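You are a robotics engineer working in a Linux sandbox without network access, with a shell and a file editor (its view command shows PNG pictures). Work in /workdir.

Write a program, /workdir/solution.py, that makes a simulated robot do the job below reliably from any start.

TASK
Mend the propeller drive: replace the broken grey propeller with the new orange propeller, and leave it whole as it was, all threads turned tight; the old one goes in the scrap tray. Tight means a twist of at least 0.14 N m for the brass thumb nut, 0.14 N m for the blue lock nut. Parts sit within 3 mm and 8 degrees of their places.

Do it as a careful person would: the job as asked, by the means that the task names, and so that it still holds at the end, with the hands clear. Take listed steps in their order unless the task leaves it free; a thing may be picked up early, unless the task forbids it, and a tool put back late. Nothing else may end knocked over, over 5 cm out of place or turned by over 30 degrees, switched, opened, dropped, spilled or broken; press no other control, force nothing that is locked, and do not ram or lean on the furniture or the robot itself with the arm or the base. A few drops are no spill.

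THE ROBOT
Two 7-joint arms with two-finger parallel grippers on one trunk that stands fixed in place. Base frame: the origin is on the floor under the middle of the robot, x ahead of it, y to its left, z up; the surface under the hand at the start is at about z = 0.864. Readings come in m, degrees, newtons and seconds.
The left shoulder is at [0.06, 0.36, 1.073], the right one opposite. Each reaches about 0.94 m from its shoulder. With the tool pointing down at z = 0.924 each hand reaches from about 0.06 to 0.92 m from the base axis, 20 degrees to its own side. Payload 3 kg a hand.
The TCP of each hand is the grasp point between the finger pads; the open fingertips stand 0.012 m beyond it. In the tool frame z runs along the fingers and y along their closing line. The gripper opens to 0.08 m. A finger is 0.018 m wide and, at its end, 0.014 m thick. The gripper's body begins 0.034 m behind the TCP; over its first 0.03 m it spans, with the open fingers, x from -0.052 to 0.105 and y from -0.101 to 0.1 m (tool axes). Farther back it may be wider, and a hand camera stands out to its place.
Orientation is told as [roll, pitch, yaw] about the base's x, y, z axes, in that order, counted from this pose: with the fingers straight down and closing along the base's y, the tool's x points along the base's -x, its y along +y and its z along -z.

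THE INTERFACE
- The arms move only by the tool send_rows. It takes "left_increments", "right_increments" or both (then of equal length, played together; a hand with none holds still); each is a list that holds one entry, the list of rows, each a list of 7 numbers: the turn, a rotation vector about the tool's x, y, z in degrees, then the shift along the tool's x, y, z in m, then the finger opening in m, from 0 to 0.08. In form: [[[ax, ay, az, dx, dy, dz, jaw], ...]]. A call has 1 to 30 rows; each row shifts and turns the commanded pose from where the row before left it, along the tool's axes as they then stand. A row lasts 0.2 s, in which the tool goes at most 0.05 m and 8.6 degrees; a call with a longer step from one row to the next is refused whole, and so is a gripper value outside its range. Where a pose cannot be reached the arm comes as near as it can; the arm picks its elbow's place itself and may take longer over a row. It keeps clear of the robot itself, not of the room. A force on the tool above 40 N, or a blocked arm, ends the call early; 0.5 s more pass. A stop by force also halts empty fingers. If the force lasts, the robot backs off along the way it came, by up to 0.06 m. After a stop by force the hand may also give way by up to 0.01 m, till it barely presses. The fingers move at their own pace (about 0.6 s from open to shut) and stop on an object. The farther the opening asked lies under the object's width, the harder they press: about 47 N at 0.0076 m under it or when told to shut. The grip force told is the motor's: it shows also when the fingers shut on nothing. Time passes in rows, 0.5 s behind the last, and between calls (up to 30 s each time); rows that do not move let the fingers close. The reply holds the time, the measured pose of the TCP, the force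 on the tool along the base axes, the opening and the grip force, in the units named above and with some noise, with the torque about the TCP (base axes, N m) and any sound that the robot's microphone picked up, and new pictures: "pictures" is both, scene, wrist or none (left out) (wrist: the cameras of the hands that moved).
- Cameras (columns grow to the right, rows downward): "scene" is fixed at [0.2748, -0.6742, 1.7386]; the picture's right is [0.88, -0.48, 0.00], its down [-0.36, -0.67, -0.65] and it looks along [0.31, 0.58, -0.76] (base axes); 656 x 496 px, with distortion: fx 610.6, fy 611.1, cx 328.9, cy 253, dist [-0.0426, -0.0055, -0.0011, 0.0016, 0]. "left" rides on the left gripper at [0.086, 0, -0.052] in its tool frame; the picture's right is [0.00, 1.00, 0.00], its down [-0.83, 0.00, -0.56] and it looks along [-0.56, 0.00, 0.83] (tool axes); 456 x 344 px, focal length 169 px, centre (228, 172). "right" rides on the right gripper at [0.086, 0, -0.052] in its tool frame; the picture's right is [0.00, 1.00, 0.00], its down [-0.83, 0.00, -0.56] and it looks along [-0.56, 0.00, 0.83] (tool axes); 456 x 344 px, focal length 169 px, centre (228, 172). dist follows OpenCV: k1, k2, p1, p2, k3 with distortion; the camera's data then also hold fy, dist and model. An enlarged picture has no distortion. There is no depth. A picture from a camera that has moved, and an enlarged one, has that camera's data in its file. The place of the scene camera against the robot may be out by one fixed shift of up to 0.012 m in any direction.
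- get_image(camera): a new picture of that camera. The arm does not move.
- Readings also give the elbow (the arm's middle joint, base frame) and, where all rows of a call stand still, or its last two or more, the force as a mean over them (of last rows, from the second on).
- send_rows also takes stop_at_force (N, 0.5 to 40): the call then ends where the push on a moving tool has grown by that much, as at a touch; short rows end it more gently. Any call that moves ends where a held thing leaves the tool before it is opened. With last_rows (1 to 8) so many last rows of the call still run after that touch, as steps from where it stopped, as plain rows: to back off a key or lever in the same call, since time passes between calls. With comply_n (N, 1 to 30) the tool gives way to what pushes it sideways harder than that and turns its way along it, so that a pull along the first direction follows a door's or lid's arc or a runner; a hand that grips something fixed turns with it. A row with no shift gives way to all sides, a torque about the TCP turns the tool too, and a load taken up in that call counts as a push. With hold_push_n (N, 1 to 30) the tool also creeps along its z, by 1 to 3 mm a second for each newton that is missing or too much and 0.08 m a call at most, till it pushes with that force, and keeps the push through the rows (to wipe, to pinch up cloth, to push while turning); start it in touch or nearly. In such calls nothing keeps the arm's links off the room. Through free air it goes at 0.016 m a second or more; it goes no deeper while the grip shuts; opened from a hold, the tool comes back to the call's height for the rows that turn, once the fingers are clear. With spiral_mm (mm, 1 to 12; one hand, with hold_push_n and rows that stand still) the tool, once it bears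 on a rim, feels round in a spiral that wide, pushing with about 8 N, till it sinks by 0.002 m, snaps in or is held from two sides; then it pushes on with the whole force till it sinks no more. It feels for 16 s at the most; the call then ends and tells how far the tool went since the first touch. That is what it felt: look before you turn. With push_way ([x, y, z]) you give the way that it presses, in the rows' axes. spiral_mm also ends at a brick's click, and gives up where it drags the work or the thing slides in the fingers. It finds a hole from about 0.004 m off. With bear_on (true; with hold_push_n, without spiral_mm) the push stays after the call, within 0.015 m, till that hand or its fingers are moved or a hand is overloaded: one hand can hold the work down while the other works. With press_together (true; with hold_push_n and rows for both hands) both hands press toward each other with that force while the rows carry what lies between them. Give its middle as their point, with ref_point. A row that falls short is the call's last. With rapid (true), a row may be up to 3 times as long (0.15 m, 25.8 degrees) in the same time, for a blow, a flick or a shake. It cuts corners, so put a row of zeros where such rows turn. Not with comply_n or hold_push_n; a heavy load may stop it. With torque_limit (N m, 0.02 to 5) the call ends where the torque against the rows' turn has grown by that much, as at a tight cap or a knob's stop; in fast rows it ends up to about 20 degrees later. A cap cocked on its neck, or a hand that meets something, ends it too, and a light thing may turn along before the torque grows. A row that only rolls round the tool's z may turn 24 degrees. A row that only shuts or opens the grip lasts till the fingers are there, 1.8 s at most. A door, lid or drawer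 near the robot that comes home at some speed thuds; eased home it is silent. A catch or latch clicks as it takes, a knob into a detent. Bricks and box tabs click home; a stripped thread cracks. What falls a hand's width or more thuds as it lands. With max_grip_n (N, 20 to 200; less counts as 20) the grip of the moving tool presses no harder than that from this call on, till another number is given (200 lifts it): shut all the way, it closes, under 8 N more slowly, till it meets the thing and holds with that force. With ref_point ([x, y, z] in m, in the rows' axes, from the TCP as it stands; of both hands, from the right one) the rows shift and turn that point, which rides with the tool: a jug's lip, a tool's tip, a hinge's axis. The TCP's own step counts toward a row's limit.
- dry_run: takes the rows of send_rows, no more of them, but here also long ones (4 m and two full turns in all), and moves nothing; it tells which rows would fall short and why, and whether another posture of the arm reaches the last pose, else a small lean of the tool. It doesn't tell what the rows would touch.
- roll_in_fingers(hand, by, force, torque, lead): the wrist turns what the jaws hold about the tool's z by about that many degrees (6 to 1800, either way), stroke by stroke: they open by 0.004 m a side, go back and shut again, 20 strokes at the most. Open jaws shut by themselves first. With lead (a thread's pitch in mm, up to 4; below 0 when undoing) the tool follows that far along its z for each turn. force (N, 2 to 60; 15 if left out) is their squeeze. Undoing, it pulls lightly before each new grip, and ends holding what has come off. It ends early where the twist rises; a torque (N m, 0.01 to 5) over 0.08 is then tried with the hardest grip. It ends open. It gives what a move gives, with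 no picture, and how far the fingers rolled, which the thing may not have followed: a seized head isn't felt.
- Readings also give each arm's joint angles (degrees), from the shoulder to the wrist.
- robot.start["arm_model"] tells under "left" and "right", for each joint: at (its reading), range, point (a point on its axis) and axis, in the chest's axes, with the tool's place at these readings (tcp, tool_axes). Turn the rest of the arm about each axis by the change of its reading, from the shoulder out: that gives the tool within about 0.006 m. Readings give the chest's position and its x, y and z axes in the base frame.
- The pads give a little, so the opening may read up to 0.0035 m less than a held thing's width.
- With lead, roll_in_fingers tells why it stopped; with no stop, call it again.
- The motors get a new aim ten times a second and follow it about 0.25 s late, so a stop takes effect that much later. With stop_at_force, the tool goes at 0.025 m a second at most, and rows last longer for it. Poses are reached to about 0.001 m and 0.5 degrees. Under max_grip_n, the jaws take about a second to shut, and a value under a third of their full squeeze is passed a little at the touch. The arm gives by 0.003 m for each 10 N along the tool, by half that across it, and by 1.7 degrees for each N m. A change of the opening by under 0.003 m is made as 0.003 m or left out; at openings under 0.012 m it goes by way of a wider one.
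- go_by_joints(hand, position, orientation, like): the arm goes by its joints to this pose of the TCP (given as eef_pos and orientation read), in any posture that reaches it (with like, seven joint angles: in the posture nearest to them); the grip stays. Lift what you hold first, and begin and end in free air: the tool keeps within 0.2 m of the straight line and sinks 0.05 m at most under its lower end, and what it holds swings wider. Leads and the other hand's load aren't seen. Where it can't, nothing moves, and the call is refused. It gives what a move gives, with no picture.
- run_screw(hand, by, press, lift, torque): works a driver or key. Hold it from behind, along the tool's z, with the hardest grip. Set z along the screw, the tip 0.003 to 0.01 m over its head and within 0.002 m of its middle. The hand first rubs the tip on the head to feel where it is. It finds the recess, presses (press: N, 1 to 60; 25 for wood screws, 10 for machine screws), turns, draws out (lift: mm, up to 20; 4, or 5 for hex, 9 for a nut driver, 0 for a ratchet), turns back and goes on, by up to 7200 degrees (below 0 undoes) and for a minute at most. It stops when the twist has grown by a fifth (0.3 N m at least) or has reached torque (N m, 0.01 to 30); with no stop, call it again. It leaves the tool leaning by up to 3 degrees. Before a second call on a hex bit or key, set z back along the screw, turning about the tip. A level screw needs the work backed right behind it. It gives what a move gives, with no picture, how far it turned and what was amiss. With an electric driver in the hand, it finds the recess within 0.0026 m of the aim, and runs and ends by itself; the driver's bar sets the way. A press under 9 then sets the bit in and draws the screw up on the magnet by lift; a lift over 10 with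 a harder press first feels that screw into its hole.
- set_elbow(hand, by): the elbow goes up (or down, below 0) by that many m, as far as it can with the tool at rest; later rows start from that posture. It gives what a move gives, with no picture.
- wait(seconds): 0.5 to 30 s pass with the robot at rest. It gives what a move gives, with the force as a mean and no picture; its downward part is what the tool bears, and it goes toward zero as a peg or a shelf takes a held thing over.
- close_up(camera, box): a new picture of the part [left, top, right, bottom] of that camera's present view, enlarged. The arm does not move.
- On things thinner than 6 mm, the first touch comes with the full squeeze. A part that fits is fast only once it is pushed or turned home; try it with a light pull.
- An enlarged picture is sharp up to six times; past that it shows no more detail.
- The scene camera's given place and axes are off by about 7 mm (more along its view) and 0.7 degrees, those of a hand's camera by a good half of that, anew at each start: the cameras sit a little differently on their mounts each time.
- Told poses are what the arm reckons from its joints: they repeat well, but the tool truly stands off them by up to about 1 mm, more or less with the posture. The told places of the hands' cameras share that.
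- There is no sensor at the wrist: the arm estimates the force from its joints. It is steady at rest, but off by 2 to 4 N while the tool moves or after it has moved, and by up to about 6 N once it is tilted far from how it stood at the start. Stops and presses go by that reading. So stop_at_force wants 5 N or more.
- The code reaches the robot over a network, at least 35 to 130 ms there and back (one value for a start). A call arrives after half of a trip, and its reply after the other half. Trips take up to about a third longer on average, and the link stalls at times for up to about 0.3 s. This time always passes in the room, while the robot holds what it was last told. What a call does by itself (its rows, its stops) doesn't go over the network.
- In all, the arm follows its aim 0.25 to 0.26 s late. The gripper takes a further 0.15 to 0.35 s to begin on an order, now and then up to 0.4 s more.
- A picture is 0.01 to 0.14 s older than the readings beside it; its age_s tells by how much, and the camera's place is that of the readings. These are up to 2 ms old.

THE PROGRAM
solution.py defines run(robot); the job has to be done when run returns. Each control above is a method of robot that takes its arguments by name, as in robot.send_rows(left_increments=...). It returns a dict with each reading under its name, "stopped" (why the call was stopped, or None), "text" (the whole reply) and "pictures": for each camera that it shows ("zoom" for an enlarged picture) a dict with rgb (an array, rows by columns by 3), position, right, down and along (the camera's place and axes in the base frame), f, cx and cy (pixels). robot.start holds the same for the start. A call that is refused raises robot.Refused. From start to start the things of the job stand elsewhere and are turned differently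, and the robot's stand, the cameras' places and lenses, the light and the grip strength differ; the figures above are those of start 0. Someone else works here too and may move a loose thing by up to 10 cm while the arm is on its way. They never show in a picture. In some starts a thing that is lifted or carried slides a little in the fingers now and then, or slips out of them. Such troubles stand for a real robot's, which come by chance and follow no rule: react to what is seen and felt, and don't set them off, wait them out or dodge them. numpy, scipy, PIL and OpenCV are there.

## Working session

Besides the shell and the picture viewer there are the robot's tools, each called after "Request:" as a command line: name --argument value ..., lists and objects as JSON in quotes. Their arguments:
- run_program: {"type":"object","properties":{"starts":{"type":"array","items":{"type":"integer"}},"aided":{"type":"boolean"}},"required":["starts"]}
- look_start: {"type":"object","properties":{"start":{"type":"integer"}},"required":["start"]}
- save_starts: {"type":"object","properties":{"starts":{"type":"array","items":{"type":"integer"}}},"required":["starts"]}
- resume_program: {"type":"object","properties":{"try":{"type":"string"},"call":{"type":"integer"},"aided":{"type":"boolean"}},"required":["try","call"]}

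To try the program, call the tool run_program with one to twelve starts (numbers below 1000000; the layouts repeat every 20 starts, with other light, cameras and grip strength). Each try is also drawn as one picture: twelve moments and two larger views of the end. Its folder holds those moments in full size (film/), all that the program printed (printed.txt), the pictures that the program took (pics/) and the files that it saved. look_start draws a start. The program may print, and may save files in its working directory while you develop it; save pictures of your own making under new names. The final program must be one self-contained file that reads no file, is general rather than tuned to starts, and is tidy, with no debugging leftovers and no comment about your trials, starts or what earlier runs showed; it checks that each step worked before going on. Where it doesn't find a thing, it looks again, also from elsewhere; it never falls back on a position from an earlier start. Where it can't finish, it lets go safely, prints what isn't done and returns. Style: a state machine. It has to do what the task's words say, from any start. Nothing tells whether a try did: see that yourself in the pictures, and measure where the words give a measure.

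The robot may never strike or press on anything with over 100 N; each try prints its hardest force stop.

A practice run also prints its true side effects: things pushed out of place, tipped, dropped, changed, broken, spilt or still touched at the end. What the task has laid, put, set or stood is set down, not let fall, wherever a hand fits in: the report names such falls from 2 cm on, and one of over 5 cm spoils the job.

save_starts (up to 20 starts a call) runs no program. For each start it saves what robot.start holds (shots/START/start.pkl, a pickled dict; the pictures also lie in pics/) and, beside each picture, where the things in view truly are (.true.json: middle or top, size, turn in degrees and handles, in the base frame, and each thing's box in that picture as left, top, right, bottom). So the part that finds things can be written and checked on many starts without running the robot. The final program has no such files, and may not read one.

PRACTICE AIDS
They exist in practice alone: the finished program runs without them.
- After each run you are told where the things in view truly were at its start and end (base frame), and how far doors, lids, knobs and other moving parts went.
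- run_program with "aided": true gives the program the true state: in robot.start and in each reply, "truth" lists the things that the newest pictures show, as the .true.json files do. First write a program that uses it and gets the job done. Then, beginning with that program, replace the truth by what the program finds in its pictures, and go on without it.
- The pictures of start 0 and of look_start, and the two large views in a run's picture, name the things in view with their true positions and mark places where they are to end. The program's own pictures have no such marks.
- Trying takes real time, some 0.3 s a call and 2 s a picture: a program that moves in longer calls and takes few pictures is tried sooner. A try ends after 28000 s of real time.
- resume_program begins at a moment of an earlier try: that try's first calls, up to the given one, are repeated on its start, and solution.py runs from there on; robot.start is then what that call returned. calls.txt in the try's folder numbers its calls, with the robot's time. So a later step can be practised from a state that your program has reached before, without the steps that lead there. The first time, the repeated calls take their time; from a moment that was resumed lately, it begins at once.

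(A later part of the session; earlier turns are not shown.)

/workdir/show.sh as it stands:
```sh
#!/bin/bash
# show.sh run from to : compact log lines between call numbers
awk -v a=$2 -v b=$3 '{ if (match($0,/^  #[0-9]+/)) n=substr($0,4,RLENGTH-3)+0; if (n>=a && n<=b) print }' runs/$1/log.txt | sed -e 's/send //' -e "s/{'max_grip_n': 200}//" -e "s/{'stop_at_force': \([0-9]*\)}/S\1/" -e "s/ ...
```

Request:
run_program --starts '[40,41,42,43,44,45,46,47,48,49,50,51]' --aided true

```text
start 40: the program ran to its end; ended at 804 s after 480 calls; force stops 1, the hardest at 40 N; side effects: none; picture: runs/029_start40/film.png
truly, at the start (base frame, m): new orange propeller middle [0.63, -0.28, 0.89], turned -90.0 degrees; spinner cone middle [0.675, 0.02, 1.013], turned -90.0 degrees; broken grey propeller middle [0.675, 0.038, 0.982], turned -90.0 degrees; scrap tray top [0.645, 0.36, 0.868], turned -90.0 degrees; propeller leaflet middle [0.784, -0.334, 0.997], turned -93.0 degrees
truly, at the end (base frame, m): new orange propeller middle [0.675, 0.019, 0.982], turned -90.0 degrees; propeller washer middle [0.675, 0.019, 0.991], turned -90.0 degrees; brass thumb nut middle [0.675, 0.02, 0.999], turned 55.0 degrees; blue lock nut middle [0.675, 0.02, 1.01], turned 51.0 degrees; spinner cone middle [0.675, 0.02, 1.013], turned -90.0 degrees; broken grey propeller middle [0.649, 0.377, 0.874], turned -89.0 degrees; scrap tray top [0.645, 0.36, 0.868], turned -90.0 degrees; scrap tray middle [0.645, 0.36, 0.875], turned -90.0 degrees; propeller leaflet middle [0.784, -0.334, 0.997], turned -93.0 degrees
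truly, parts that move: upper right workbench drawer slides from 0 (shut) to 300 (open) mm: 0 at the start, 0 to 0 on the way, 0 at the end; lower right workbench drawer slides from 0 (shut) to 300 (open) mm: 0 at the start, 0 to 0 on the way, 0 at the end; vice jaw slides from 0 (shut) to 80 (open) mm: 0 at the start, 0 to 0 on the way, 0 at the end; upper left workbench drawer slides from 0 (shut) to 300 (open) mm: 0 at the start, 0 to 0 on the way, 0 at the end; lower left workbench drawer slides from 0 (shut) to 300 (open) mm: 0 at the start, 0 to 0 on the way, 0 at the end; vice handle turns from 0 (shut) to 7200 (open) degrees: 0 at the start, 0 to 0 on the way, 0 at the end
PICK_UP: the left arm was stopped: stopped in row 1 (left hand): the force on the tool passed its limit at 40 N (the readings are from after the stop); the commanded pose is now the measured one
The propeller is replaced.

start 41: the program ran to its end; ended at 787 s after 465 calls; force stops 0; side effects: none; picture: runs/029_start41/film.png
truly, at the start (base frame, m): new orange propeller middle [0.63, -0.28, 0.89], turned -90.0 degrees; spinner cone middle [0.675, 0.02, 1.013], turned -90.0 degrees; broken grey propeller middle [0.675, 0.038, 0.982], turned -90.0 degrees; scrap tray top [0.645, 0.36, 0.868], turned -90.0 degrees; propeller leaflet middle [0.807, -0.302, 0.997], turned -93.0 degrees
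truly, at the end (base frame, m): new orange propeller middle [0.675, 0.02, 0.982], turned -90.0 degrees; propeller washer middle [0.676, 0.02, 0.991], turned -90.0 degrees; brass thumb nut middle [0.675, 0.02, 0.999], turned 50.0 degrees; blue lock nut middle [0.675, 0.02, 1.01], turned 50.0 degrees; spinner cone middle [0.675, 0.02, 1.013], turned -90.0 degrees; broken grey propeller middle [0.648, 0.381, 0.874], turned -89.0 degrees; scrap tray top [0.645, 0.36, 0.868], turned -90.0 degrees; scrap tray middle [0.645, 0.36, 0.875], turned -90.0 degrees; propeller leaflet middle [0.807, -0.302, 0.997], turned -93.0 degrees
truly, parts that move: upper right workbench drawer slides from 0 (shut) to 300 (open) mm: 0 at the start, 0 to 0 on the way, 0 at the end; lower right workbench drawer slides from 0 (shut) to 300 (open) mm: 0 at the start, 0 to 0 on the way, 0 at the end; vice jaw slides from 0 (shut) to 80 (open) mm: 0 at the start, 0 to 0 on the way, 0 at the end; upper left workbench drawer slides from 0 (shut) to 300 (open) mm: 0 at the start, 0 to 0 on the way, 0 at the end; lower left workbench drawer slides from 0 (shut) to 300 (open) mm: 0 at the start, 0 to 0 on the way, 0 at the end; vice handle turns from 0 (shut) to 7200 (open) degrees: 0 at the start, 0 to 0 on the way, 0 at the end
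The propeller is replaced.

start 42: the program ran to its end; ended at 848 s after 487 calls; force stops 0; side effects: none; picture: runs/029_start42/film.png
truly, at the start (base frame, m): new orange propeller middle [0.63, -0.28, 0.89], turned -90.0 degrees; spinner cone middle [0.675, 0.02, 1.013], turned -90.0 degrees; broken grey propeller middle [0.675, 0.038, 0.982], turned -90.0 degrees; scrap tray top [0.645, 0.36, 0.868], turned -90.0 degrees; scrap tray middle [0.645, 0.36, 0.875], turned -90.0 degrees; propeller leaflet middle [0.795, -0.328, 0.997], turned -90.0 degrees
truly, at the end (base frame, m): new orange propeller middle [0.675, 0.02, 0.982], turned -90.0 degrees; propeller washer middle [0.676, 0.02, 0.991], turned -90.0 degrees; brass thumb nut middle [0.675, 0.02, 0.999], turned 51.0 degrees; blue lock nut middle [0.675, 0.02, 1.01], turned 65.0 degrees; spinner cone middle [0.675, 0.02, 1.013], turned -91.0 degrees; broken grey propeller middle [0.646, 0.376, 0.874], turned -89.0 degrees; scrap tray top [0.645, 0.36, 0.868], turned -90.0 degrees; scrap tray middle [0.645, 0.36, 0.875], turned -90.0 degrees; propeller leaflet middle [0.795, -0.328, 0.997], turned -90.0 degrees
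truly, parts that move: upper right workbench drawer slides from 0 (shut) to 300 (open) mm: 0 at the start, 0 to 0 on the way, 0 at the end; lower right workbench drawer slides from 0 (shut) to 300 (open) mm: 0 at the start, 0 to 0 on the way, 0 at the end; vice jaw slides from 0 (shut) to 80 (open) mm: 0 at the start, 0 to 0 on the way, 0 at the end; upper left workbench drawer slides from 0 (shut) to 300 (open) mm: 0 at the start, 0 to 0 on the way, 0 at the end; lower left workbench drawer slides from 0 (shut) to 300 (open) mm: 0 at the start, 0 to 0 on the way, 0 at the end; vice handle turns from 0 (shut) to 7200 (open) degrees: 0 at the start, 0 to 0 on the way, 0 at the end
PICK_UP: the fingers missed the blue lock nut
The propeller is replaced.

start 43: the program ran to its end; ended at 803 s after 480 calls; force stops 0; side effects: none; picture: runs/029_start43/film.png
truly, at the start (base frame, m): new orange propeller middle [0.63, -0.28, 0.89], turned -90.0 degrees; spinner cone middle [0.675, 0.02, 1.013], turned -90.0 degrees; broken grey propeller middle [0.675, 0.038, 0.982], turned -90.0 degrees; scrap tray top [0.645, 0.36, 0.868], turned -90.0 degrees; propeller leaflet middle [0.799, -0.313, 0.997], turned -85.0 degrees
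truly, at the end (base frame, m): new orange propeller middle [0.675, 0.02, 0.982], turned -91.0 degrees; propeller washer middle [0.675, 0.019, 0.991], turned -88.0 degrees; brass thumb nut middle [0.675, 0.02, 0.999], turned 53.0 degrees; blue lock nut middle [0.675, 0.02, 1.01], turned 50.0 degrees; spinner cone middle [0.675, 0.02, 1.013], turned -90.0 degrees; broken grey propeller middle [0.645, 0.379, 0.874], turned -90.0 degrees; scrap tray top [0.645, 0.36, 0.868], turned -90.0 degrees; scrap tray middle [0.645, 0.36, 0.875], turned -90.0 degrees; propeller leaflet middle [0.799, -0.313, 0.997], turned -85.0 degrees
truly, parts that move: upper right workbench drawer slides from 0 (shut) to 300 (open) mm: 0 at the start, 0 to 0 on the way, 0 at the end; lower right workbench drawer slides from 0 (shut) to 300 (open) mm: 0 at the start, 0 to 0 on the way, 0 at the end; vice jaw slides from 0 (shut) to 80 (open) mm: 0 at the start, 0 to 0 on the way, 0 at the end; upper left workbench drawer slides from 0 (shut) to 300 (open) mm: 0 at the start, 0 to 0 on the way, 0 at the end; lower left workbench drawer slides from 0 (shut) to 300 (open) mm: 0 at the start, 0 to 0 on the way, 0 at the end; vice handle turns from 0 (shut) to 7200 (open) degrees: 0 at the start, 0 to 0 on the way, 0 at the end
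PICK_UP: the fingers missed the washer
The propeller is replaced.

start 44: the program ran to its end; ended at 796 s after 465 calls; force stops 0; side effects: none; picture: runs/029_start44/film.png
truly, at the start (base frame, m): new orange propeller middle [0.63, -0.28, 0.89], turned -90.0 degrees; spinner cone middle [0.675, 0.02, 1.013], turned -90.0 degrees; broken grey propeller middle [0.675, 0.038, 0.982], turned -90.0 degrees; scrap tray top [0.645, 0.36, 0.868], turned -90.0 degrees; propeller leaflet middle [0.785, -0.324, 0.997], turned -85.0 degrees
truly, at the end (base frame, m): new orange propeller middle [0.675, 0.02, 0.982], turned -90.0 degrees; propeller washer middle [0.676, 0.02, 0.991], turned -90.0 degrees; brass thumb nut middle [0.675, 0.02, 0.999], turned 50.0 degrees; blue lock nut middle [0.675, 0.02, 1.01], turned 49.0 degrees; spinner cone middle [0.675, 0.02, 1.013], turned -90.0 degrees; broken grey propeller middle [0.647, 0.38, 0.874], turned -90.0 degrees; scrap tray top [0.645, 0.36, 0.868], turned -90.0 degrees; scrap tray middle [0.645, 0.36, 0.875], turned -90.0 degrees; propeller leaflet middle [0.785, -0.324, 0.997], turned -85.0 degrees
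truly, parts that move: upper right workbench drawer slides from 0 (shut) to 300 (open) mm: 0 at the start, 0 to 0 on the way, 0 at the end; lower right workbench drawer slides from 0 (shut) to 300 (open) mm: 0 at the start, 0 to 0 on the way, 0 at the end; vice jaw slides from 0 (shut) to 80 (open) mm: 0 at the start, 0 to 0 on the way, 0 at the end; upper left workbench drawer slides from 0 (shut) to 300 (open) mm: 0 at the start, 0 to 0 on the way, 0 at the end; lower left workbench drawer slides from 0 (shut) to 300 (open) mm: 0 at the start, 0 to 0 on the way, 0 at the end; vice handle turns from 0 (shut) to 7200 (open) degrees: 0 at the start, 0 to 0 on the way, 0 at the end
The propeller is replaced.

start 45: the program ran to its end; ended at 811 s after 479 calls; force stops 0; side effects: none; picture: runs/029_start45/film.png
truly, at the start (base frame, m): new orange propeller middle [0.63, -0.33, 0.89], turned -90.0 degrees; spinner cone middle [0.675, -0.03, 1.013], turned -90.0 degrees; broken grey propeller middle [0.675, -0.012, 0.982], turned -90.0 degrees; scrap tray top [0.645, 0.31, 0.868], turned -90.0 degrees; scrap tray middle [0.645, 0.31, 0.875], turned -90.0 degrees
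truly, at the end (base frame, m): new orange propeller middle [0.675, -0.03, 0.982], turned -90.0 degrees; propeller washer middle [0.675, -0.031, 0.991], turned -90.0 degrees; brass thumb nut middle [0.675, -0.03, 0.999], turned 54.0 degrees; blue lock nut middle [0.675, -0.03, 1.01], turned 51.0 degrees; spinner cone middle [0.675, -0.03, 1.013], turned -91.0 degrees; broken grey propeller middle [0.645, 0.331, 0.874], turned -89.0 degrees; scrap tray top [0.645, 0.31, 0.868], turned -90.0 degrees; scrap tray middle [0.645, 0.31, 0.875], turned -90.0 degrees; propeller leaflet middle [0.794, -0.39, 0.997], turned -85.0 degrees
truly, parts that move: upper right workbench drawer slides from 0 (shut) to 300 (open) mm: 0 at the start, 0 to 0 on the way, 0 at the end; lower right workbench drawer slides from 0 (shut) to 300 (open) mm: 0 at the start, 0 to 0 on the way, 0 at the end; vice jaw slides from 0 (shut) to 80 (open) mm: 0 at the start, 0 to 0 on the way, 0 at the end; upper left workbench drawer slides from 0 (shut) to 300 (open) mm: 0 at the start, 0 to 0 on the way, 0 at the end; vice handle turns from 0 (shut) to 7200 (open) degrees: 0 at the start, 0 to 0 on the way, 0 at the end; lower left workbench drawer slides from 0 (shut) to 300 (open) mm: 0 at the start, 0 to 0 on the way, 0 at the end
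PICK_UP: the fingers missed the brass thumb nut
The propeller is replaced.

start 46: the program ran to its end; ended at 841 s after 505 calls; force stops 0; side effects: none; picture: runs/029_start46/film.png
truly, at the start (base frame, m): new orange propeller middle [0.63, -0.28, 0.89], turned -90.0 degrees; spinner cone middle [0.675, 0.02, 1.013], turned -90.0 degrees; broken grey propeller middle [0.675, 0.039, 0.982], turned -90.0 degrees; scrap tray top [0.645, 0.36, 0.868], turned -90.0 degrees; scrap tray middle [0.645, 0.36, 0.875], turned -90.0 degrees
truly, at the end (base frame, m): new orange propeller middle [0.675, 0.02, 0.982], turned -90.0 degrees; propeller washer middle [0.675, 0.019, 0.991], turned -90.0 degrees; brass thumb nut middle [0.675, 0.02, 0.999], turned 49.0 degrees; blue lock nut middle [0.675, 0.02, 1.01], turned 52.0 degrees; spinner cone middle [0.675, 0.02, 1.013], turned -91.0 degrees; broken grey propeller middle [0.649, 0.375, 0.874], turned -89.0 degrees; scrap tray top [0.645, 0.36, 0.868], turned -90.0 degrees; scrap tray middle [0.645, 0.36, 0.875], turned -90.0 degrees; propeller leaflet middle [0.814, -0.323, 0.997], turned -84.0 degrees
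truly, parts that move: upper right workbench drawer slides from 0 (shut) to 300 (open) mm: 0 at the start, 0 to 0 on the way, 0 at the end; lower right workbench drawer slides from 0 (shut) to 300 (open) mm: 0 at the start, 0 to 0 on the way, 0 at the end; vice jaw slides from 0 (shut) to 80 (open) mm: 0 at the start, 0 to 0 on the way, 0 at the end; upper left workbench drawer slides from 0 (shut) to 300 (open) mm: 0 at the start, 0 to 0 on the way, 0 at the end; lower left workbench drawer slides from 0 (shut) to 300 (open) mm: 0 at the start, 0 to 0 on the way, 0 at the end; vice handle turns from 0 (shut) to 7200 (open) degrees: 0 at the start, 0 to 0 on the way, 0 at the end
TAKE_OFF: the brass thumb nut slipped out of the fingers
MOUNT: the brass thumb nut slipped out of the fingers
The propeller is replaced.

start 47: the program ran to its end; ended at 1734 s after 957 calls; force stops 0; side effects: none; picture: runs/029_start47/film.png
truly, at the start (base frame, m): new orange propeller middle [0.63, -0.28, 0.89], turned -90.0 degrees; spinner cone middle [0.675, 0.02, 1.013], turned -90.0 degrees; broken grey propeller middle [0.675, 0.039, 0.982], turned -90.0 degrees; scrap tray top [0.645, 0.36, 0.868], turned -90.0 degrees; scrap tray middle [0.645, 0.36, 0.875], turned -90.0 degrees
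truly, at the end (base frame, m): new orange propeller middle [0.675, 0.02, 0.982], turned -90.0 degrees; propeller washer middle [0.674, 0.02, 0.991], turned -90.0 degrees; brass thumb nut middle [0.675, 0.02, 0.999], turned 45.0 degrees; blue lock nut middle [0.675, 0.02, 1.01], turned 53.0 degrees; spinner cone middle [0.675, 0.02, 1.013], turned -91.0 degrees; broken grey propeller middle [0.645, 0.381, 0.874], turned -90.0 degrees; scrap tray top [0.645, 0.36, 0.868], turned -90.0 degrees; scrap tray middle [0.645, 0.36, 0.875], turned -90.0 degrees; propeller leaflet middle [0.793, -0.307, 0.997], turned -83.0 degrees
truly, parts that move: upper right workbench drawer slides from 0 (shut) to 300 (open) mm: 0 at the start, 0 to 0 on the way, 0 at the end; lower right workbench drawer slides from 0 (shut) to 300 (open) mm: 0 at the start, 0 to 0 on the way, 0 at the end; vice jaw slides from 0 (shut) to 80 (open) mm: 0 at the start, 0 to 0 on the way, 0 at the end; upper left workbench drawer slides from 0 (shut) to 300 (open) mm: 0 at the start, 0 to 0 on the way, 0 at the end; lower left workbench drawer slides from 0 (shut) to 300 (open) mm: 0 at the start, 0 to 0 on the way, 0 at the end; vice handle turns from 0 (shut) to 7200 (open) degrees: 0 at the start, 0 to 0 on the way, 0 at the end
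PICK_UP: the fingers missed the brass thumb nut
The blue lock nut does not take hold: it is taken off to be fitted anew.
The blue lock nut does not take hold: it is taken off to be fitted anew.
The blue lock nut does not take hold: it is taken off to be fitted anew.
The blue lock nut does not take hold: it is taken off to be fitted anew.
The propeller is replaced.

start 48: the program ran to its end; ended at 798 s after 465 calls; force stops 0; side effects: none; picture: runs/029_start48/film.png
truly, at the start (base frame, m): new orange propeller middle [0.63, -0.28, 0.89], turned -90.0 degrees; spinner cone middle [0.675, 0.02, 1.013], turned -90.0 degrees; broken grey propeller middle [0.675, 0.038, 0.982], turned -90.0 degrees; scrap tray top [0.645, 0.36, 0.868], turned -90.0 degrees; propeller leaflet middle [0.813, -0.3, 0.997], turned -89.0 degrees; scrap tray middle [0.645, 0.36, 0.875], turned -90.0 degrees
truly, at the end (base frame, m): new orange propeller middle [0.675, 0.019, 0.982], turned -90.0 degrees; propeller washer middle [0.675, 0.02, 0.991], turned -90.0 degrees; brass thumb nut middle [0.675, 0.02, 0.999], turned 51.0 degrees; blue lock nut middle [0.675, 0.02, 1.01], turned 50.0 degrees; spinner cone middle [0.675, 0.02, 1.013], turned -90.0 degrees; broken grey propeller middle [0.649, 0.38, 0.874], turned -89.0 degrees; scrap tray top [0.645, 0.36, 0.868], turned -90.0 degrees; scrap tray middle [0.645, 0.36, 0.875], turned -90.0 degrees; propeller leaflet middle [0.813, -0.3, 0.997], turned -89.0 degrees
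truly, parts that move: upper right workbench drawer slides from 0 (shut) to 300 (open) mm: 0 at the start, 0 to 0 on the way, 0 at the end; lower right workbench drawer slides from 0 (shut) to 300 (open) mm: 0 at the start, 0 to 0 on the way, 0 at the end; vice jaw slides from 0 (shut) to 80 (open) mm: 0 at the start, 0 to 0 on the way, 0 at the end; upper left workbench drawer slides from 0 (shut) to 300 (open) mm: 0 at the start, 0 to 0 on the way, 0 at the end; lower left workbench drawer slides from 0 (shut) to 300 (open) mm: 0 at the start, 0 to 0 on the way, 0 at the end; vice handle turns from 0 (shut) to 7200 (open) degrees: 0 at the start, 0 to 0 on the way, 0 at the end
The propeller is replaced.

start 49: the program ran to its end; ended at 811 s after 466 calls; force stops 0; side effects: none; picture: runs/029_start49/film.png
truly, at the start (base frame, m): new orange propeller middle [0.63, -0.28, 0.89], turned -90.0 degrees; spinner cone middle [0.675, 0.02, 1.013], turned -90.0 degrees; broken grey propeller middle [0.675, 0.038, 0.982], turned -90.0 degrees; scrap tray top [0.645, 0.36, 0.868], turned -90.0 degrees; scrap tray middle [0.645, 0.36, 0.875], turned -90.0 degrees; propeller leaflet middle [0.791, -0.315, 0.997], turned -84.0 degrees
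truly, at the end (base frame, m): new orange propeller middle [0.675, 0.02, 0.982], turned -91.0 degrees; propeller washer middle [0.675, 0.019, 0.991], turned -90.0 degrees; brass thumb nut middle [0.675, 0.02, 0.999], turned 53.0 degrees; blue lock nut middle [0.675, 0.02, 1.01], turned 40.0 degrees; spinner cone middle [0.675, 0.02, 1.013], turned -90.0 degrees; broken grey propeller middle [0.645, 0.38, 0.874], turned -90.0 degrees; scrap tray top [0.645, 0.36, 0.868], turned -90.0 degrees; scrap tray middle [0.645, 0.36, 0.875], turned -90.0 degrees; propeller leaflet middle [0.791, -0.315, 0.997], turned -84.0 degrees
truly, parts that move: upper right workbench drawer slides from 0 (shut) to 300 (open) mm: 0 at the start, 0 to 0 on the way, 0 at the end; lower right workbench drawer slides from 0 (shut) to 300 (open) mm: 0 at the start, 0 to 0 on the way, 0 at the end; vice jaw slides from 0 (shut) to 80 (open) mm: 0 at the start, 0 to 0 on the way, 0 at the end; upper left workbench drawer slides from 0 (shut) to 300 (open) mm: 0 at the start, 0 to 0 on the way, 0 at the end; lower left workbench drawer slides from 0 (shut) to 300 (open) mm: 0 at the start, 0 to 0 on the way, 0 at the end; vice handle turns from 0 (shut) to 7200 (open) degrees: 0 at the start, 0 to 0 on the way, 0 at the end
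The propeller is replaced.

start 50: the program ran to its end; ended at 848 s after 482 calls; force stops 0; side effects: none; picture: runs/029_start50/film.png
truly, at the start (base frame, m): new orange propeller middle [0.63, -0.28, 0.89], turned -90.0 degrees; spinner cone middle [0.675, 0.02, 1.013], turned -90.0 degrees; broken grey propeller middle [0.675, 0.038, 0.982], turned -90.0 degrees; scrap tray top [0.645, 0.36, 0.868], turned -90.0 degrees; scrap tray middle [0.645, 0.36, 0.875], turned -90.0 degrees; propeller leaflet middle [0.808, -0.35, 0.997], turned -95.0 degrees
truly, at the end (base frame, m): new orange propeller middle [0.675, 0.02, 0.982], turned -90.0 degrees; propeller washer middle [0.676, 0.02, 0.991], turned -90.0 degrees; brass thumb nut middle [0.675, 0.02, 0.999], turned 52.0 degrees; blue lock nut middle [0.675, 0.02, 1.01], turned 47.0 degrees; spinner cone middle [0.675, 0.02, 1.013], turned -90.0 degrees; broken grey propeller middle [0.645, 0.381, 0.874], turned -90.0 degrees; scrap tray top [0.645, 0.36, 0.868], turned -90.0 degrees; scrap tray middle [0.645, 0.36, 0.875], turned -90.0 degrees; propeller leaflet middle [0.808, -0.35, 0.997], turned -95.0 degrees
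truly, parts that move: upper right workbench drawer slides from 0 (shut) to 300 (open) mm: 0 at the start, 0 to 0 on the way, 0 at the end; lower right workbench drawer slides from 0 (shut) to 300 (open) mm: 0 at the start, 0 to 0 on the way, 0 at the end; vice jaw slides from 0 (shut) to 80 (open) mm: 0 at the start, 0 to 0 on the way, 0 at the end; upper left workbench drawer slides from 0 (shut) to 300 (open) mm: 0 at the start, 0 to 0 on the way, 0 at the end; lower left workbench drawer slides from 0 (shut) to 300 (open) mm: 0 at the start, 0 to 0 on the way, 0 at the end; vice handle turns from 0 (shut) to 7200 (open) degrees: 0 at the start, 0 to 0 on the way, 0 at the end
PARK: the blue lock nut slipped out of the fingers
The propeller is replaced.

start 51: the program ran to its end; ended at 820 s after 469 calls; force stops 0; side effects: none; picture: runs/029_start51/film.png
truly, at the start (base frame, m): new orange propeller middle [0.63, -0.28, 0.89], turned -90.0 degrees; spinner cone middle [0.675, 0.02, 1.013], turned -90.0 degrees; broken grey propeller middle [0.675, 0.038, 0.982], turned -90.0 degrees; scrap tray top [0.645, 0.36, 0.868], turned -90.0 degrees; propeller leaflet middle [0.801, -0.314, 0.997], turned -98.0 degrees
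truly, at the end (base frame, m): new orange propeller middle [0.675, 0.019, 0.982], turned -90.0 degrees; propeller washer middle [0.675, 0.019, 0.991], turned -90.0 degrees; brass thumb nut middle [0.675, 0.02, 0.999], turned 52.0 degrees; blue lock nut middle [0.675, 0.02, 1.01], turned 52.0 degrees; spinner cone middle [0.675, 0.02, 1.013], turned -91.0 degrees; broken grey propeller middle [0.645, 0.381, 0.874], turned -90.0 degrees; scrap tray top [0.645, 0.36, 0.868], turned -90.0 degrees; scrap tray middle [0.645, 0.36, 0.875], turned -90.0 degrees; propeller leaflet middle [0.801, -0.314, 0.997], turned -98.0 degrees
truly, parts that move: upper right workbench drawer slides from 0 (shut) to 300 (open) mm: 0 at the start, 0 to 0 on the way, 0 at the end; lower right workbench drawer slides from 0 (shut) to 300 (open) mm: 0 at the start, 0 to 0 on the way, 0 at the end; vice jaw slides from 0 (shut) to 80 (open) mm: 0 at the start, 0 to 0 on the way, 0 at the end; upper left workbench drawer slides from 0 (shut) to 300 (open) mm: 0 at the start, 0 to 0 on the way, 0 at the end; lower left workbench drawer slides from 0 (shut) to 300 (open) mm: 0 at the start, 0 to 0 on the way, 0 at the end; vice handle turns from 0 (shut) to 7200 (open) degrees: 0 at the start, 0 to 0 on the way, 0 at the end
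The propeller is replaced.
```

```bash
cd /workdir; grep -n "STATE\|SETBACK" runs/029_start47/log.txt | cut -d: -f2- | sed -n '25,200p' | tr '\n' ';' | cut -c1-4000; echo; n=$(grep -B30 SETBACK runs/029_start40/log.txt | grep -o '^  #[0-9]*' | tail -1 | tr -d ' #'); ./show.sh 029_start40 $((n-8)) $((n+12))
```

```text
STATE seat washer call 283;STATE next_step washer call 287;STATE pick_up brass thumb nut call 287;SETBACK the fingers missed the brass thumb nut;STATE recover brass thumb nut call 298;STATE search brass thumb nut call 302;STATE pick_up brass thumb nut call 307;STATE park brass thumb nut call 317;STATE pick_up brass thumb nut call 332;STATE mount brass thumb nut call 340;STATE seat brass thumb nut call 345;STATE next_step brass thumb nut call 398;STATE pick_up blue lock nut call 398;STATE mount blue lock nut call 409;STATE seat blue lock nut call 414;STATE take_off blue lock nut call 479;STATE turn_over blue lock nut call 545;STATE mount blue lock nut call 560;STATE seat blue lock nut call 567;STATE take_off blue lock nut call 589;STATE turn_over blue lock nut call 613;STATE mount blue lock nut call 628;STATE seat blue lock nut call 636;STATE take_off blue lock nut call 706;STATE turn_over blue lock nut call 772;STATE mount blue lock nut call 787;STATE seat blue lock nut call 794;STATE take_off blue lock nut call 816;STATE turn_over blue lock nut call 840;STATE mount blue lock nut call 855;STATE seat blue lock nut call 863;STATE next_step blue lock nut call 921;STATE pick_up spinner cone call 921;STATE mount spinner cone call 932;STATE seat spinner cone call 948;STATE next_step spinner cone call 953;STATE clear spinner cone call 953;

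#269 t420 l n4 p[0.6756,0.0201,1.0828] o[-0.3,0.2,0.6] F[-1.5,-0.1,-0.5] w0.0428 g0 J28  
#270 t421 l n6 p[0.7695,0.2848,1.0822] o[-0.4,0.2,0.0] F[-0.7,-0.4,0.0] w0.0428 g0 J4  
#271 t423 l n3 p[0.7688,0.2849,0.9681] o[-0.3,0.2,0.1] F[0.0,0.1,-0.7] w0.0428 g0 J2  
#272 close_up left p016_pick_up_washer
LOCATE ring [0.77   0.2844 0.864 ] ang 0.0 col 0.48 edge 0.79
LOCATE ring [0.77   0.2844 0.864 ] ang 0.0 col 0.82 edge 0.79
POSTURE [0.77  0.284 0.877] [-91.   0.] room 0.005
#273 t425 l n4 p[0.77,0.2846,0.9682] o[-0.4,0.0,-90.9] F[-0.1,-0.8,-0.8] w0.0468 g0 J-83  
#274 t425 l n1 p[0.7697,0.2848,0.9683] o[-0.4,-0.1,-90.6] F[-0.8,-0.8,-0.3] w0.0468 g0 J-83  
#275 t427 l n7 p[0.7695,0.2843,0.937] o[-0.1,0.2,-90.6] F[-2.5,0.1,0.5] w0.0468 g0 J-82 S5 
#276 t430 l n12 p[0.7694,0.2844,0.8775] o[0.0,0.2,-90.6] F[-0.1,-0.5,0.8] w0.0466 g0 J-82 S5 
#277 t432 l n1 p[0.7692,0.2843,0.8777] o[0.1,0.1,-90.6] F[-0.3,-0.7,-1.2] w0.0313 g2 J-82  ['stops so far: 1,the hardest at 40 N','row 1: the force on the tool passed its limit at 40 N (the 
TRUE washer [0.769,0.284,0.866] -90.0 0
SETBACK the left arm was stopped: row 1: the force on the tool passed its limit at 40 N (the readings are from after the stop)
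STATE recover washer call 277
#278 t432 l n1 p[0.7695,0.2845,0.8774] o[0.1,0.1,-90.6] F[-0.5,-0.3,-1.3] w0.0428 g0 J-82  ['stops so far: 1,the hardest at 40 N']
#279 t434 l n7 p[0.7697,0.2842,1.0823] o[0.0,0.0,-90.7] F[0.5,-1.0,-2.6] w0.0428 g0 J-83  ['stops so far: 1,the hardest at 40 N']
#280 t435 r n1 p[0.5,-0.3404,1.2242] o[0.1,0.1,0.1] F[-1.9,0.8,0.6] w0.0437 g0 J5  ['stops so far: 1,the hardest at 40 N']
#281 t436 l n1 p[0.7695,0.2847,1.0827] o[0.1,0.1,-90.7] F[0.4,-0.6,-2.5] w0.0428 g0 J-83  ['stops so far: 1,the hardest at 40 N']
STATE search washer call 281
#282 t437 l n3 p[0.7698,0.2841,1.143] o[0.0,0.0,-90.7] F[-0.4,-0.9,-1.0] w0.0428 g0 J-83  ['stops so far: 1,the hardest at 40 N']
#283 t439 l n4 p[0.7702,0.2837,1.1441] o[0.1,0.0,0.3] F[-1.0,1.0,-0.3] w0.0797 g0 J5  ['stops so far: 1,the hardest at 40 N']
#284 t440 l n2 p[0.691,0.2847,1.1434] o[0.1,0.0,0.1] F[0.5,-0.2,-0.5] w0.0797 g0 J6  ['stops so far: 1,the hardest at 40 N']
#285 close_up left p017_search_washer
LOCATE ring [0.7707 0.2839 0.864 ] ang 0.0 col 0.95 edge 0.70
#286 close_up left p018_search_washer
LOCATE ring [0.7707 0.2838 0.864 ] ang 0.0 col 0.48 edge 0.88
LOCATE ring [0.7707 0.2838 0.864 ] ang 0.0 col 0.97 edge 0.88
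STATE pick_up washer call 286
#287 t442 l n3 p[0.771,0.2832,1.0833] o[0.1,0.0,0.0] F[0.3,-0.6,0.0] w0.0428 g0 J5  ['stops so far: 1,the hardest at 40 N']
#288 t444 l n3 p[0.7707,0.2839,0.9698] o[0.1,0.0,0.1] F[-0.4,0.0,-0.5] w0.0428 g0 J5  ['stops so far: 1,the hardest at 40 N']
#289 close_up left p019_pick_up_washer
LOCATE ring [0.7708 0.2846 0.864 ] ang 0.0 col 0.48 edge 0.80
LOCATE ring [0.7708 0.2846 0.864 ] ang 0.0 col 0.80 edge 0.80
POSTURE [0.771 0.285 0.877] [-91.   0.] room 0.005
```

```bash
cd /workdir; ./show.sh 029_start47 287 345 170 | grep -v LOCATE | head -90
```

```text
#287 t461 l n4 p[0.6744,0.0193,1.0053] o[-0.1,-0.1,-90.2] F[1.0,0.6,-0.9] w0.0157 g0 J-58 S5 ['row 3: TOUCH']
TOP washer 0.9933 seated 0.9936 shaft [0.6749 0.0196 0.976 ]
STATE next_step washer call 287
STATE pick_up brass thumb nut call 287
#288 t462 l n3 p[0.6744,0.0197,1.0814] o[-0.2,-0.1,-90.2] F[1.4,-0.7,-1.1] w0.0157 g0 J-58  
TRUE washer [0.674,0.02,0.991] -90.0 0
#289 t464 l n4 p[0.6742,0.0199,1.0826] o[0.1,0.3,0.4] F[1.3,0.6,-0.3] w0.0427 g0 J30  
#290 t466 l n8 p[0.7614,0.3715,1.0826] o[-0.1,0.3,-0.2] F[2.9,1.1,0.0] w0.0427 g0 J-3  
#291 t467 l n3 p[0.7613,0.3718,0.9698] o[0.1,0.2,-0.1] F[3.0,0.9,0.9] w0.0427 g0 J-3  
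#292 close_up left p017_pick_up_brass
LYING [0.7532 0.3737 0.864 ] ang 154.3 col 0.84 edge 0.39 -> True False
POSTURE [0.761 0.372 0.877] [-90.   0.] room 0.005
#293 t471 l n4 p[0.7614,0.3717,0.9698] o[-0.1,0.0,-90.7] F[2.0,0.4,-1.5] w0.0467 g0 J-89  
#294 t472 l n1 p[0.7606,0.3717,0.9693] o[0.0,0.1,-90.2] F[1.5,0.9,0.7] w0.0467 g0 J-89  
#295 t474 l n7 p[0.7605,0.3719,0.9374] o[-0.1,0.1,-90.2] F[2.3,1.4,0.1] w0.0467 g0 J-89 S5 
TRUE brass [0.762,0.372,0.869] 52.0 0
#296 t477 l n13 p[0.7606,0.372,0.8776] o[0.0,0.1,-90.2] F[1.9,0.9,-0.7] w0.0467 g0 J-88 S5 
TRUE brass [0.857,0.362,0.869] 93.0 0
#297 t479 l n1 p[0.7606,0.372,0.8778] o[0.0,0.1,-90.2] F[2.1,1.2,-0.7] w0.0000 g31 J-88  
#298 t480 l n1 p[0.7606,0.372,0.8778] o[0.0,0.1,-90.2] F[2.0,0.9,-0.9] w0.0421 g0 J-88  
SETBACK the fingers missed the brass thumb nut
STATE recover brass thumb nut call 298
#299 t481 l n1 p[0.7606,0.372,0.8778] o[0.0,0.1,-90.2] F[1.9,0.9,-0.8] w0.0421 g0 J-88  
#300 t483 l n7 p[0.7606,0.3723,1.0818] o[-0.1,0.1,-90.2] F[1.9,-1.4,-1.8] w0.0421 g0 J-89  
#301 t483 r n1 p[0.5001,-0.3401,1.2241] o[0.2,0.1,0.1] F[0.4,-0.8,0.6] w0.0444 g0 J6  
#302 t484 l n1 p[0.7604,0.3722,1.0821] o[0.0,0.1,-90.2] F[1.1,-0.4,-1.3] w0.0421 g0 J-89  
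STATE search brass thumb nut call 302
#303 t485 l n3 p[0.7606,0.3712,1.1439] o[-0.1,0.1,-90.2] F[0.9,1.4,-0.8] w0.0421 g0 J-89  
#304 t487 l n4 p[0.7606,0.372,1.144] o[-0.1,-0.1,0.3] F[2.7,1.6,0.2] w0.0800 g0 J-2  
#305 t488 l n2 p[0.6895,0.3714,1.1436] o[0.0,-0.2,-0.2] F[1.7,0.6,-0.9] w0.0800 g0 J-2  
#306 close_up left p018_search_brass
#307 close_up left p019_search_brass
STATE pick_up brass thumb nut call 307
#308 t490 l n4 p[0.8239,0.363,1.082] o[0.1,0.1,-0.2] F[1.0,0.0,1.1] w0.0430 g0 J-1  
#309 t491 l n3 p[0.8474,0.3628,0.9685] o[0.1,0.1,-0.2] F[1.3,1.1,-1.0] w0.0430 g0 J-1  
#310 close_up left p020_pick_up_brass
POSTURE [0.859 0.362 0.879] [-45. -18.] room 0.005
#311 t493 l n4 p[0.8237,0.363,1.0811] o[0.2,0.0,-0.2] F[2.7,-0.4,-0.9] w0.0430 g0 J-1  
#312 t494 l n2 p[0.8242,0.3631,1.0824] o[0.1,0.1,-45.3] F[2.9,1.0,0.8] w0.0470 g0 J-45  
#313 t496 l n3 p[0.8455,0.3758,1.0829] o[0.3,-17.8,-45.5] F[0.9,1.9,0.7] w0.0470 g0 J-52  
#314 t502 l n30 p[0.8453,0.3753,0.9363] o[-0.2,-17.9,-45.4] F[2.6,2.4,0.9] w0.0470 g0 J-55 S5 
#315 t506 l n12 p[0.8583,0.3621,0.8792] o[-0.2,-17.9,-45.4] F[0.2,1.5,0.6] w0.0470 g0 J-55 S5 
#316 t507 l n1 p[0.8584,0.3621,0.8793] o[-0.2,-17.9,-45.4] F[0.3,1.4,0.9] w0.0254 g44 J-55  
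TRUE brass [0.858,0.363,0.87] 92.0 0
#317 t510 l n9 p[0.845,0.3749,0.9358] o[-0.2,-17.9,-45.4] F[-1.0,0.2,-1.3] w0.0254 g44 J-56  
TRUE brass [0.845,0.376,0.926] 92.0 0
STATE park brass thumb nut call 317
POSTURE [0.76  0.372 0.877] [-90. -18.] room 0.005
#318 t513 l n12 p[0.8448,0.3752,1.0532] o[-0.2,-17.9,-45.4] F[0.1,0.7,0.4] w0.0254 g43 J-53  
TRUE brass [0.845,0.376,1.044] 92.0 0
#319 t514 l n3 p[0.8315,0.3749,1.0538] o[-0.1,0.0,-45.3] F[1.6,-0.1,-0.5] w0.0254 g44 J-46  
TRUE brass [0.829,0.377,1.045] 90.0 18
#320 t515 l n2 p[0.8314,0.3748,1.0538] o[-0.2,0.1,-89.5] F[2.8,1.2,-0.7] w0.0254 g44 J-89  
TRUE brass [0.831,0.378,1.045] 46.0 18
#321 t516 l n1 p[0.8314,0.3749,1.0536] o[-0.2,0.1,-89.9] F[2.3,1.2,-1.2] w0.0254 g44 J-89  
TRUE brass [0.831,0.378,1.044] 46.0 18
#322 t517 l n2 p[0.7593,0.3719,1.053] o[-0.1,0.1,-89.9] F[1.1,0.5,-2.0] w0.0254 g44 J-88  
TRUE brass [0.759,0.376,1.044] 46.0 18
#323 t518 l n3 p[0.7596,0.3714,1.0545] o[0.1,-18.1,-90.2] F[0.3,2.0,-0.1] w0.0254 g44 J-98  
TRUE brass [0.76,0.372,1.045] 47.0 0
#324 t521 l n9 p[0.7602,0.3723,0.8933] o[0.1,-18.0,-90.1] F[0.8,0.4,-2.3] w0.0254 g44 J-102  
TRUE brass [0.76,0.373,0.883] 47.0 0
#325 t523 l n14 p[0.7596,0.3723,0.8792] o[0.0,-18.0,-90.1] F[1.1,1.1,1.9] w0.0254 g44 J-102 S5 ['row 9: TOUCH']
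TRUE brass [0.76,0.373,0.87] 47.0 0
#326 t524 l n7 p[0.7595,0.3723,0.8792] o[0.0,-18.0,-90.1] F[1.2,1.8,1.5] w0.0254 g44 J-102 S5 ['row 3: TOUCH']
#327 t525 l n1 p[0.7595,0.3723,0.8792] o[0.0,-18.0,-90.1] F[0.8,1.2,1.5] w0.0424 g0 J-102  
TRUE brass [0.76,0.373,0.869] 47.0 0
#328 t527 l n7 p[0.76,0.3907,0.9367] o[0.1,-18.0,-90.1] F[0.7,0.5,0.2] w0.0424 g0 J-102  
#329 t528 l n3 p[0.7604,0.391,0.9689] o[-0.1,0.1,-89.8] F[1.4,2.0,0.1] w0.0424 g0 J-90  
#330 t530 l n4 p[0.7593,0.3904,0.9689] o[-0.1,-0.2,0.6] F[1.0,0.5,-1.6] w0.0424 g0 J-4  
#331 t531 l n1 p[0.7598,0.3718,0.9692] o[-0.1,-0.2,0.0] F[1.3,1.5,-0.8] w0.0424 g0 J-3  
#332 close_up left p021_park_brass
LYING [0.7532 0.374  0.864 ] ang 168.5 col 0.89 edge 0.43 -> True False
STATE pick_up brass thumb nut call 332
#333 t534 l n1 p[0.7603,0.373,0.9692] o[-0.1,-0.1,0.0] F[1.5,0.8,-0.6] w0.0424 g0 J-4  
#334 close_up left p022_pick_up_brass
LYING [0.7545 0.3733 0.864 ] ang 169.0 col 0.83 edge 0.47 -> True False
POSTURE [0.761 0.373 0.877] [-90.   0.] room 0.005
#335 t538 l n4 p[0.7611,0.3732,0.9693] o[0.1,0.2,-90.8] F[1.9,-0.5,-0.8] w0.0464 g0 J-89  
#336 t539 l n1 p[0.7603,0.3724,0.9689] o[0.1,0.1,-90.2] F[2.1,0.5,-1.3] w0.0464 g0 J-88  
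#337 t541 l n7 p[0.7608,0.3725,0.9369] o[0.1,0.1,-90.2] F[0.7,1.5,0.6] w0.0464 g0 J-88 S5 
#338 t544 l n13 p[0.7611,0.3723,0.8771] o[0.1,0.1,-90.2] F[0.5,0.7,0.2] w0.0464 g0 J-88 S5 
#339 t546 l n1 p[0.7611,0.3724,0.8771] o[0.1,0.1,-90.2] F[0.8,0.7,0.4] w0.0254 g44 J-88  
TRUE brass [0.761,0.373,0.87] 46.0 0
#340 t547 l n4 p[0.7606,0.3728,0.9021] o[0.1,0.1,-90.2] F[2.7,-0.1,-1.7] w0.0254 g44 J-88  
TRUE brass [0.761,0.373,0.895] 46.0 0
STATE mount brass thumb nut call 340
#341 t550 l n13 p[0.6747,0.0193,1.053] o[-0.1,0.0,-90.3] F[0.8,0.7,0.5] w0.0254 g44 J-57  
TRUE brass [0.675,0.019,1.045] 46.0 0
#342 t554 l n17 p[0.6747,0.02,1.014] o[-0.1,0.0,-90.3] F[2.5,0.9,0.4] w0.0254 g44 J-57 S6 ['row 15: TOUCH']
```

```bash
cd /workdir; grep -n "^STATE\|TRUE blue\|TRUE brass\|TOP\|roll" runs/029_start47/log.txt | cut -d: -f2- | awk '/call 345/{p=1} p' | sed -e 's/^ *//' | cut -c1-260 | awk '!/^TRUE/ || (++n%4==0)' | head -120
```

```text
STATE seat brass thumb nut call 345
TOP brass thumb nut 1.0123 seated 1.005 shaft [0.6749 0.0196 0.976 ]
TRUE brass [0.675, 0.02, 1.002] -25.0 0
TRUE brass [0.675, 0.02, 0.999] 45.0 0
#391 t665 roll l n0 p[0.6752, 0.0194, 1.0078] o[0.0, 0.0, -31.0] F[1.7, -1.5, 0.5] w0.0408 g0 J23/31/8/84/-5/65/0 {'hand': 'left', 'by': 60, 'force': 15, 'torque': 0.17, 'lead': 1.25} ['fingers rolled: 1.0', 'strokes: 2', 'stopped: the twist at the wrist rose 
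TOP brass thumb nut 1.0046 seated 1.005 shaft [0.6749 0.0196 0.976 ]
STATE next_step brass thumb nut call 398
STATE pick_up blue lock nut call 398
STATE mount blue lock nut call 409
TRUE blue [0.675, 0.02, 1.018] 51.0 0
STATE seat blue lock nut call 414
TOP blue lock nut 1.0234 seated 1.0161 shaft [0.6749 0.0196 0.976 ]
TRUE blue [0.675, 0.02, 1.015] -92.0 0
TRUE blue [0.675, 0.02, 1.012] 124.0 0
#461 t813 roll l n0 p[0.675, 0.0189, 1.0197] o[0.0, 0.1, -75.6] F[1.1, 0.6, -0.1] w0.0372 g0 J16/31/16/83/-9/67/-42 {'hand': 'left', 'by': 60, 'force': 15, 'torque': 0.17, 'lead': 1.25} ['fingers rolled: 60.0', 'strokes: 2']
TOP blue lock nut 1.0160 seated 1.0161 shaft [0.6749 0.0196 0.976 ]
#477 t850 roll l n0 p[0.6747, 0.0198, 1.0199] o[0.0, 0.0, -76.1] F[0.5, 0.7, -0.5] w0.0372 g0 J16/31/17/83/-9/67/-42 {'hand': 'left', 'by': 60, 'force': 15, 'torque': 0.17, 'lead': 1.25} ['fingers rolled: 60.0', 'strokes: 2']
STATE take_off blue lock nut call 479
TOP blue lock nut 1.0161 seated 1.0161 shaft [0.6749 0.0196 0.976 ]
TRUE blue [0.675, 0.02, 1.012] -106.0 0
TRUE blue [0.675, 0.02, 1.015] 36.0 0
TRUE blue [0.675, 0.02, 1.018] 179.0 0
STATE turn_over blue lock nut call 545
TRUE blue [0.675, 0.02, 1.135] 179.0 0
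TRUE blue [0.645, 0.211, 1.144] 0.0 90
TRUE blue [0.645, 0.065, 1.138] -18.0 180
STATE mount blue lock nut call 560
TRUE blue [0.675, 0.021, 1.01] 72.0 180
STATE seat blue lock nut call 567
TOP blue lock nut 1.0160 seated 1.0161 shaft [0.675  0.0196 0.976 ]
#587 t1041 roll l n0 p[0.6745, 0.0198, 1.0191] o[0.1, -0.1, -73.9] F[1.8, 0.5, -1.5] w0.0368 g0 J23/30/8/84/-4/66/-43 {'hand': 'left', 'by': 60, 'force': 15, 'torque': 0.17, 'lead': 1.25} ['fingers rolled: 60.0', 'strokes: 1']
STATE take_off blue lock nut call 589
TOP blue lock nut 1.0157 seated 1.0161 shaft [0.675  0.0196 0.976 ]
TRUE blue [0.676, 0.02, 1.01] 87.0 180
TRUE blue [0.675, 0.02, 1.028] 15.0 180
STATE turn_over blue lock nut call 613
TRUE blue [0.646, 0.218, 1.136] -144.0 180
TRUE blue [0.645, 0.212, 1.145] -180.0 90
TRUE blue [0.644, 0.064, 1.136] 144.0 0
STATE mount blue lock nut call 628
TRUE blue [0.675, 0.02, 1.046] -126.0 0
STATE seat blue lock nut call 636
TOP blue lock nut 1.0234 seated 1.0161 shaft [0.6754 0.0195 0.976 ]
TRUE blue [0.675, 0.02, 1.016] 17.0 0
TRUE blue [0.675, 0.02, 1.012] -56.0 0
#688 t1245 roll l n0 p[0.6752, 0.0192, 1.0196] o[0.0, -0.1, -75.5] F[2.2, 0.8, -1.5] w0.0372 g0 J22/30/8/83/-4/66/-44 {'hand': 'left', 'by': 60, 'force': 15, 'torque': 0.17, 'lead': 1.25} ['fingers rolled: 60.0', 'strokes: 2']
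TOP blue lock nut 1.0161 seated 1.0161 shaft [0.6754 0.0195 0.976 ]
#704 t1284 roll l n0 p[0.6752, 0.0191, 1.0191] o[0.0, -0.1, -74.9] F[1.9, -0.7, 0.2] w0.0372 g0 J18/31/14/84/-8/67/-42 {'hand': 'left', 'by': 60, 'force': 15, 'torque': 0.17, 'lead': 1.25} ['fingers rolled: 60.0', 'strokes: 2']
STATE take_off blue lock nut call 706
TOP blue lock nut 1.0162 seated 1.0161 shaft [0.6754 0.0195 0.976 ]
TRUE blue [0.675, 0.02, 1.011] 146.0 0
TRUE blue [0.675, 0.02, 1.015] -145.0 0
TRUE blue [0.675, 0.02, 1.021] -2.0 0
STATE turn_over blue lock nut call 772
TRUE blue [0.675, 0.02, 1.135] -161.0 0
TRUE blue [0.644, 0.21, 1.144] -180.0 90
TRUE blue [0.644, 0.064, 1.138] 163.0 179
STATE mount blue lock nut call 787
TRUE blue [0.675, 0.019, 1.048] -108.0 180
STATE seat blue lock nut call 794
TOP blue lock nut 1.0156 seated 1.0161 shaft [0.6748 0.0197 0.976 ]
TRUE blue [0.675, 0.02, 1.01] -107.0 180
#814 t1476 roll l n0 p[0.6744, 0.02, 1.0191] o[0.1, 0.0, -74.0] F[0.5, 0.3, 0.2] w0.0360 g0 J24/30/7/84/-4/66/-43 {'hand': 'left', 'by': 60, 'force': 15, 'torque': 0.17, 'lead': 1.25} ['fingers rolled: 60.0', 'strokes: 1']
STATE take_off blue lock nut call 816
TOP blue lock nut 1.0156 seated 1.0161 shaft [0.6748 0.0197 0.976 ]
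TRUE blue [0.675, 0.02, 1.01] -95.0 180
TRUE blue [0.676, 0.02, 1.045] -167.0 180
STATE turn_over blue lock nut call 840
TRUE blue [0.645, 0.212, 1.144] 0.0 90
TRUE blue [0.645, 0.064, 1.136] -34.0 0
STATE mount blue lock nut call 855
TRUE blue [0.675, 0.02, 1.018] 55.0 0
STATE seat blue lock nut call 863
TOP blue lock nut 1.0235 seated 1.0161 shaft [0.6749 0.0195 0.976 ]
TRUE blue [0.675, 0.02, 1.014] -15.0 0
TRUE blue [0.675, 0.02, 1.01] 53.0 0
#914 t1671 roll l n0 p[0.6752, 0.0196, 1.0198] o[0.0, -0.2, -24.2] F[2.1, 0.2, 0.3] w0.0370 g0 J37/30/-11/84/6/66/2 {'hand': 'left', 'by': 60, 'force': 15, 'torque': 0.17, 'lead': 1.25} ['fingers rolled: 2.0', 'strokes: 2', 'stopped: the twist at the wrist ros
TOP blue lock nut 1.0161 seated 1.0161 shaft [0.6749 0.0195 0.976 ]
STATE next_step blue lock nut call 921
STATE pick_up spinner cone call 921
STATE mount spinner cone call 932
STATE seat spinner cone call 948
TOP spinner cone 1.0501 seated 1.0504 shaft [0.6749 0.0195 0.976 ]
STATE next_step spinner cone call 953
STATE clear spinner cone call 953
```

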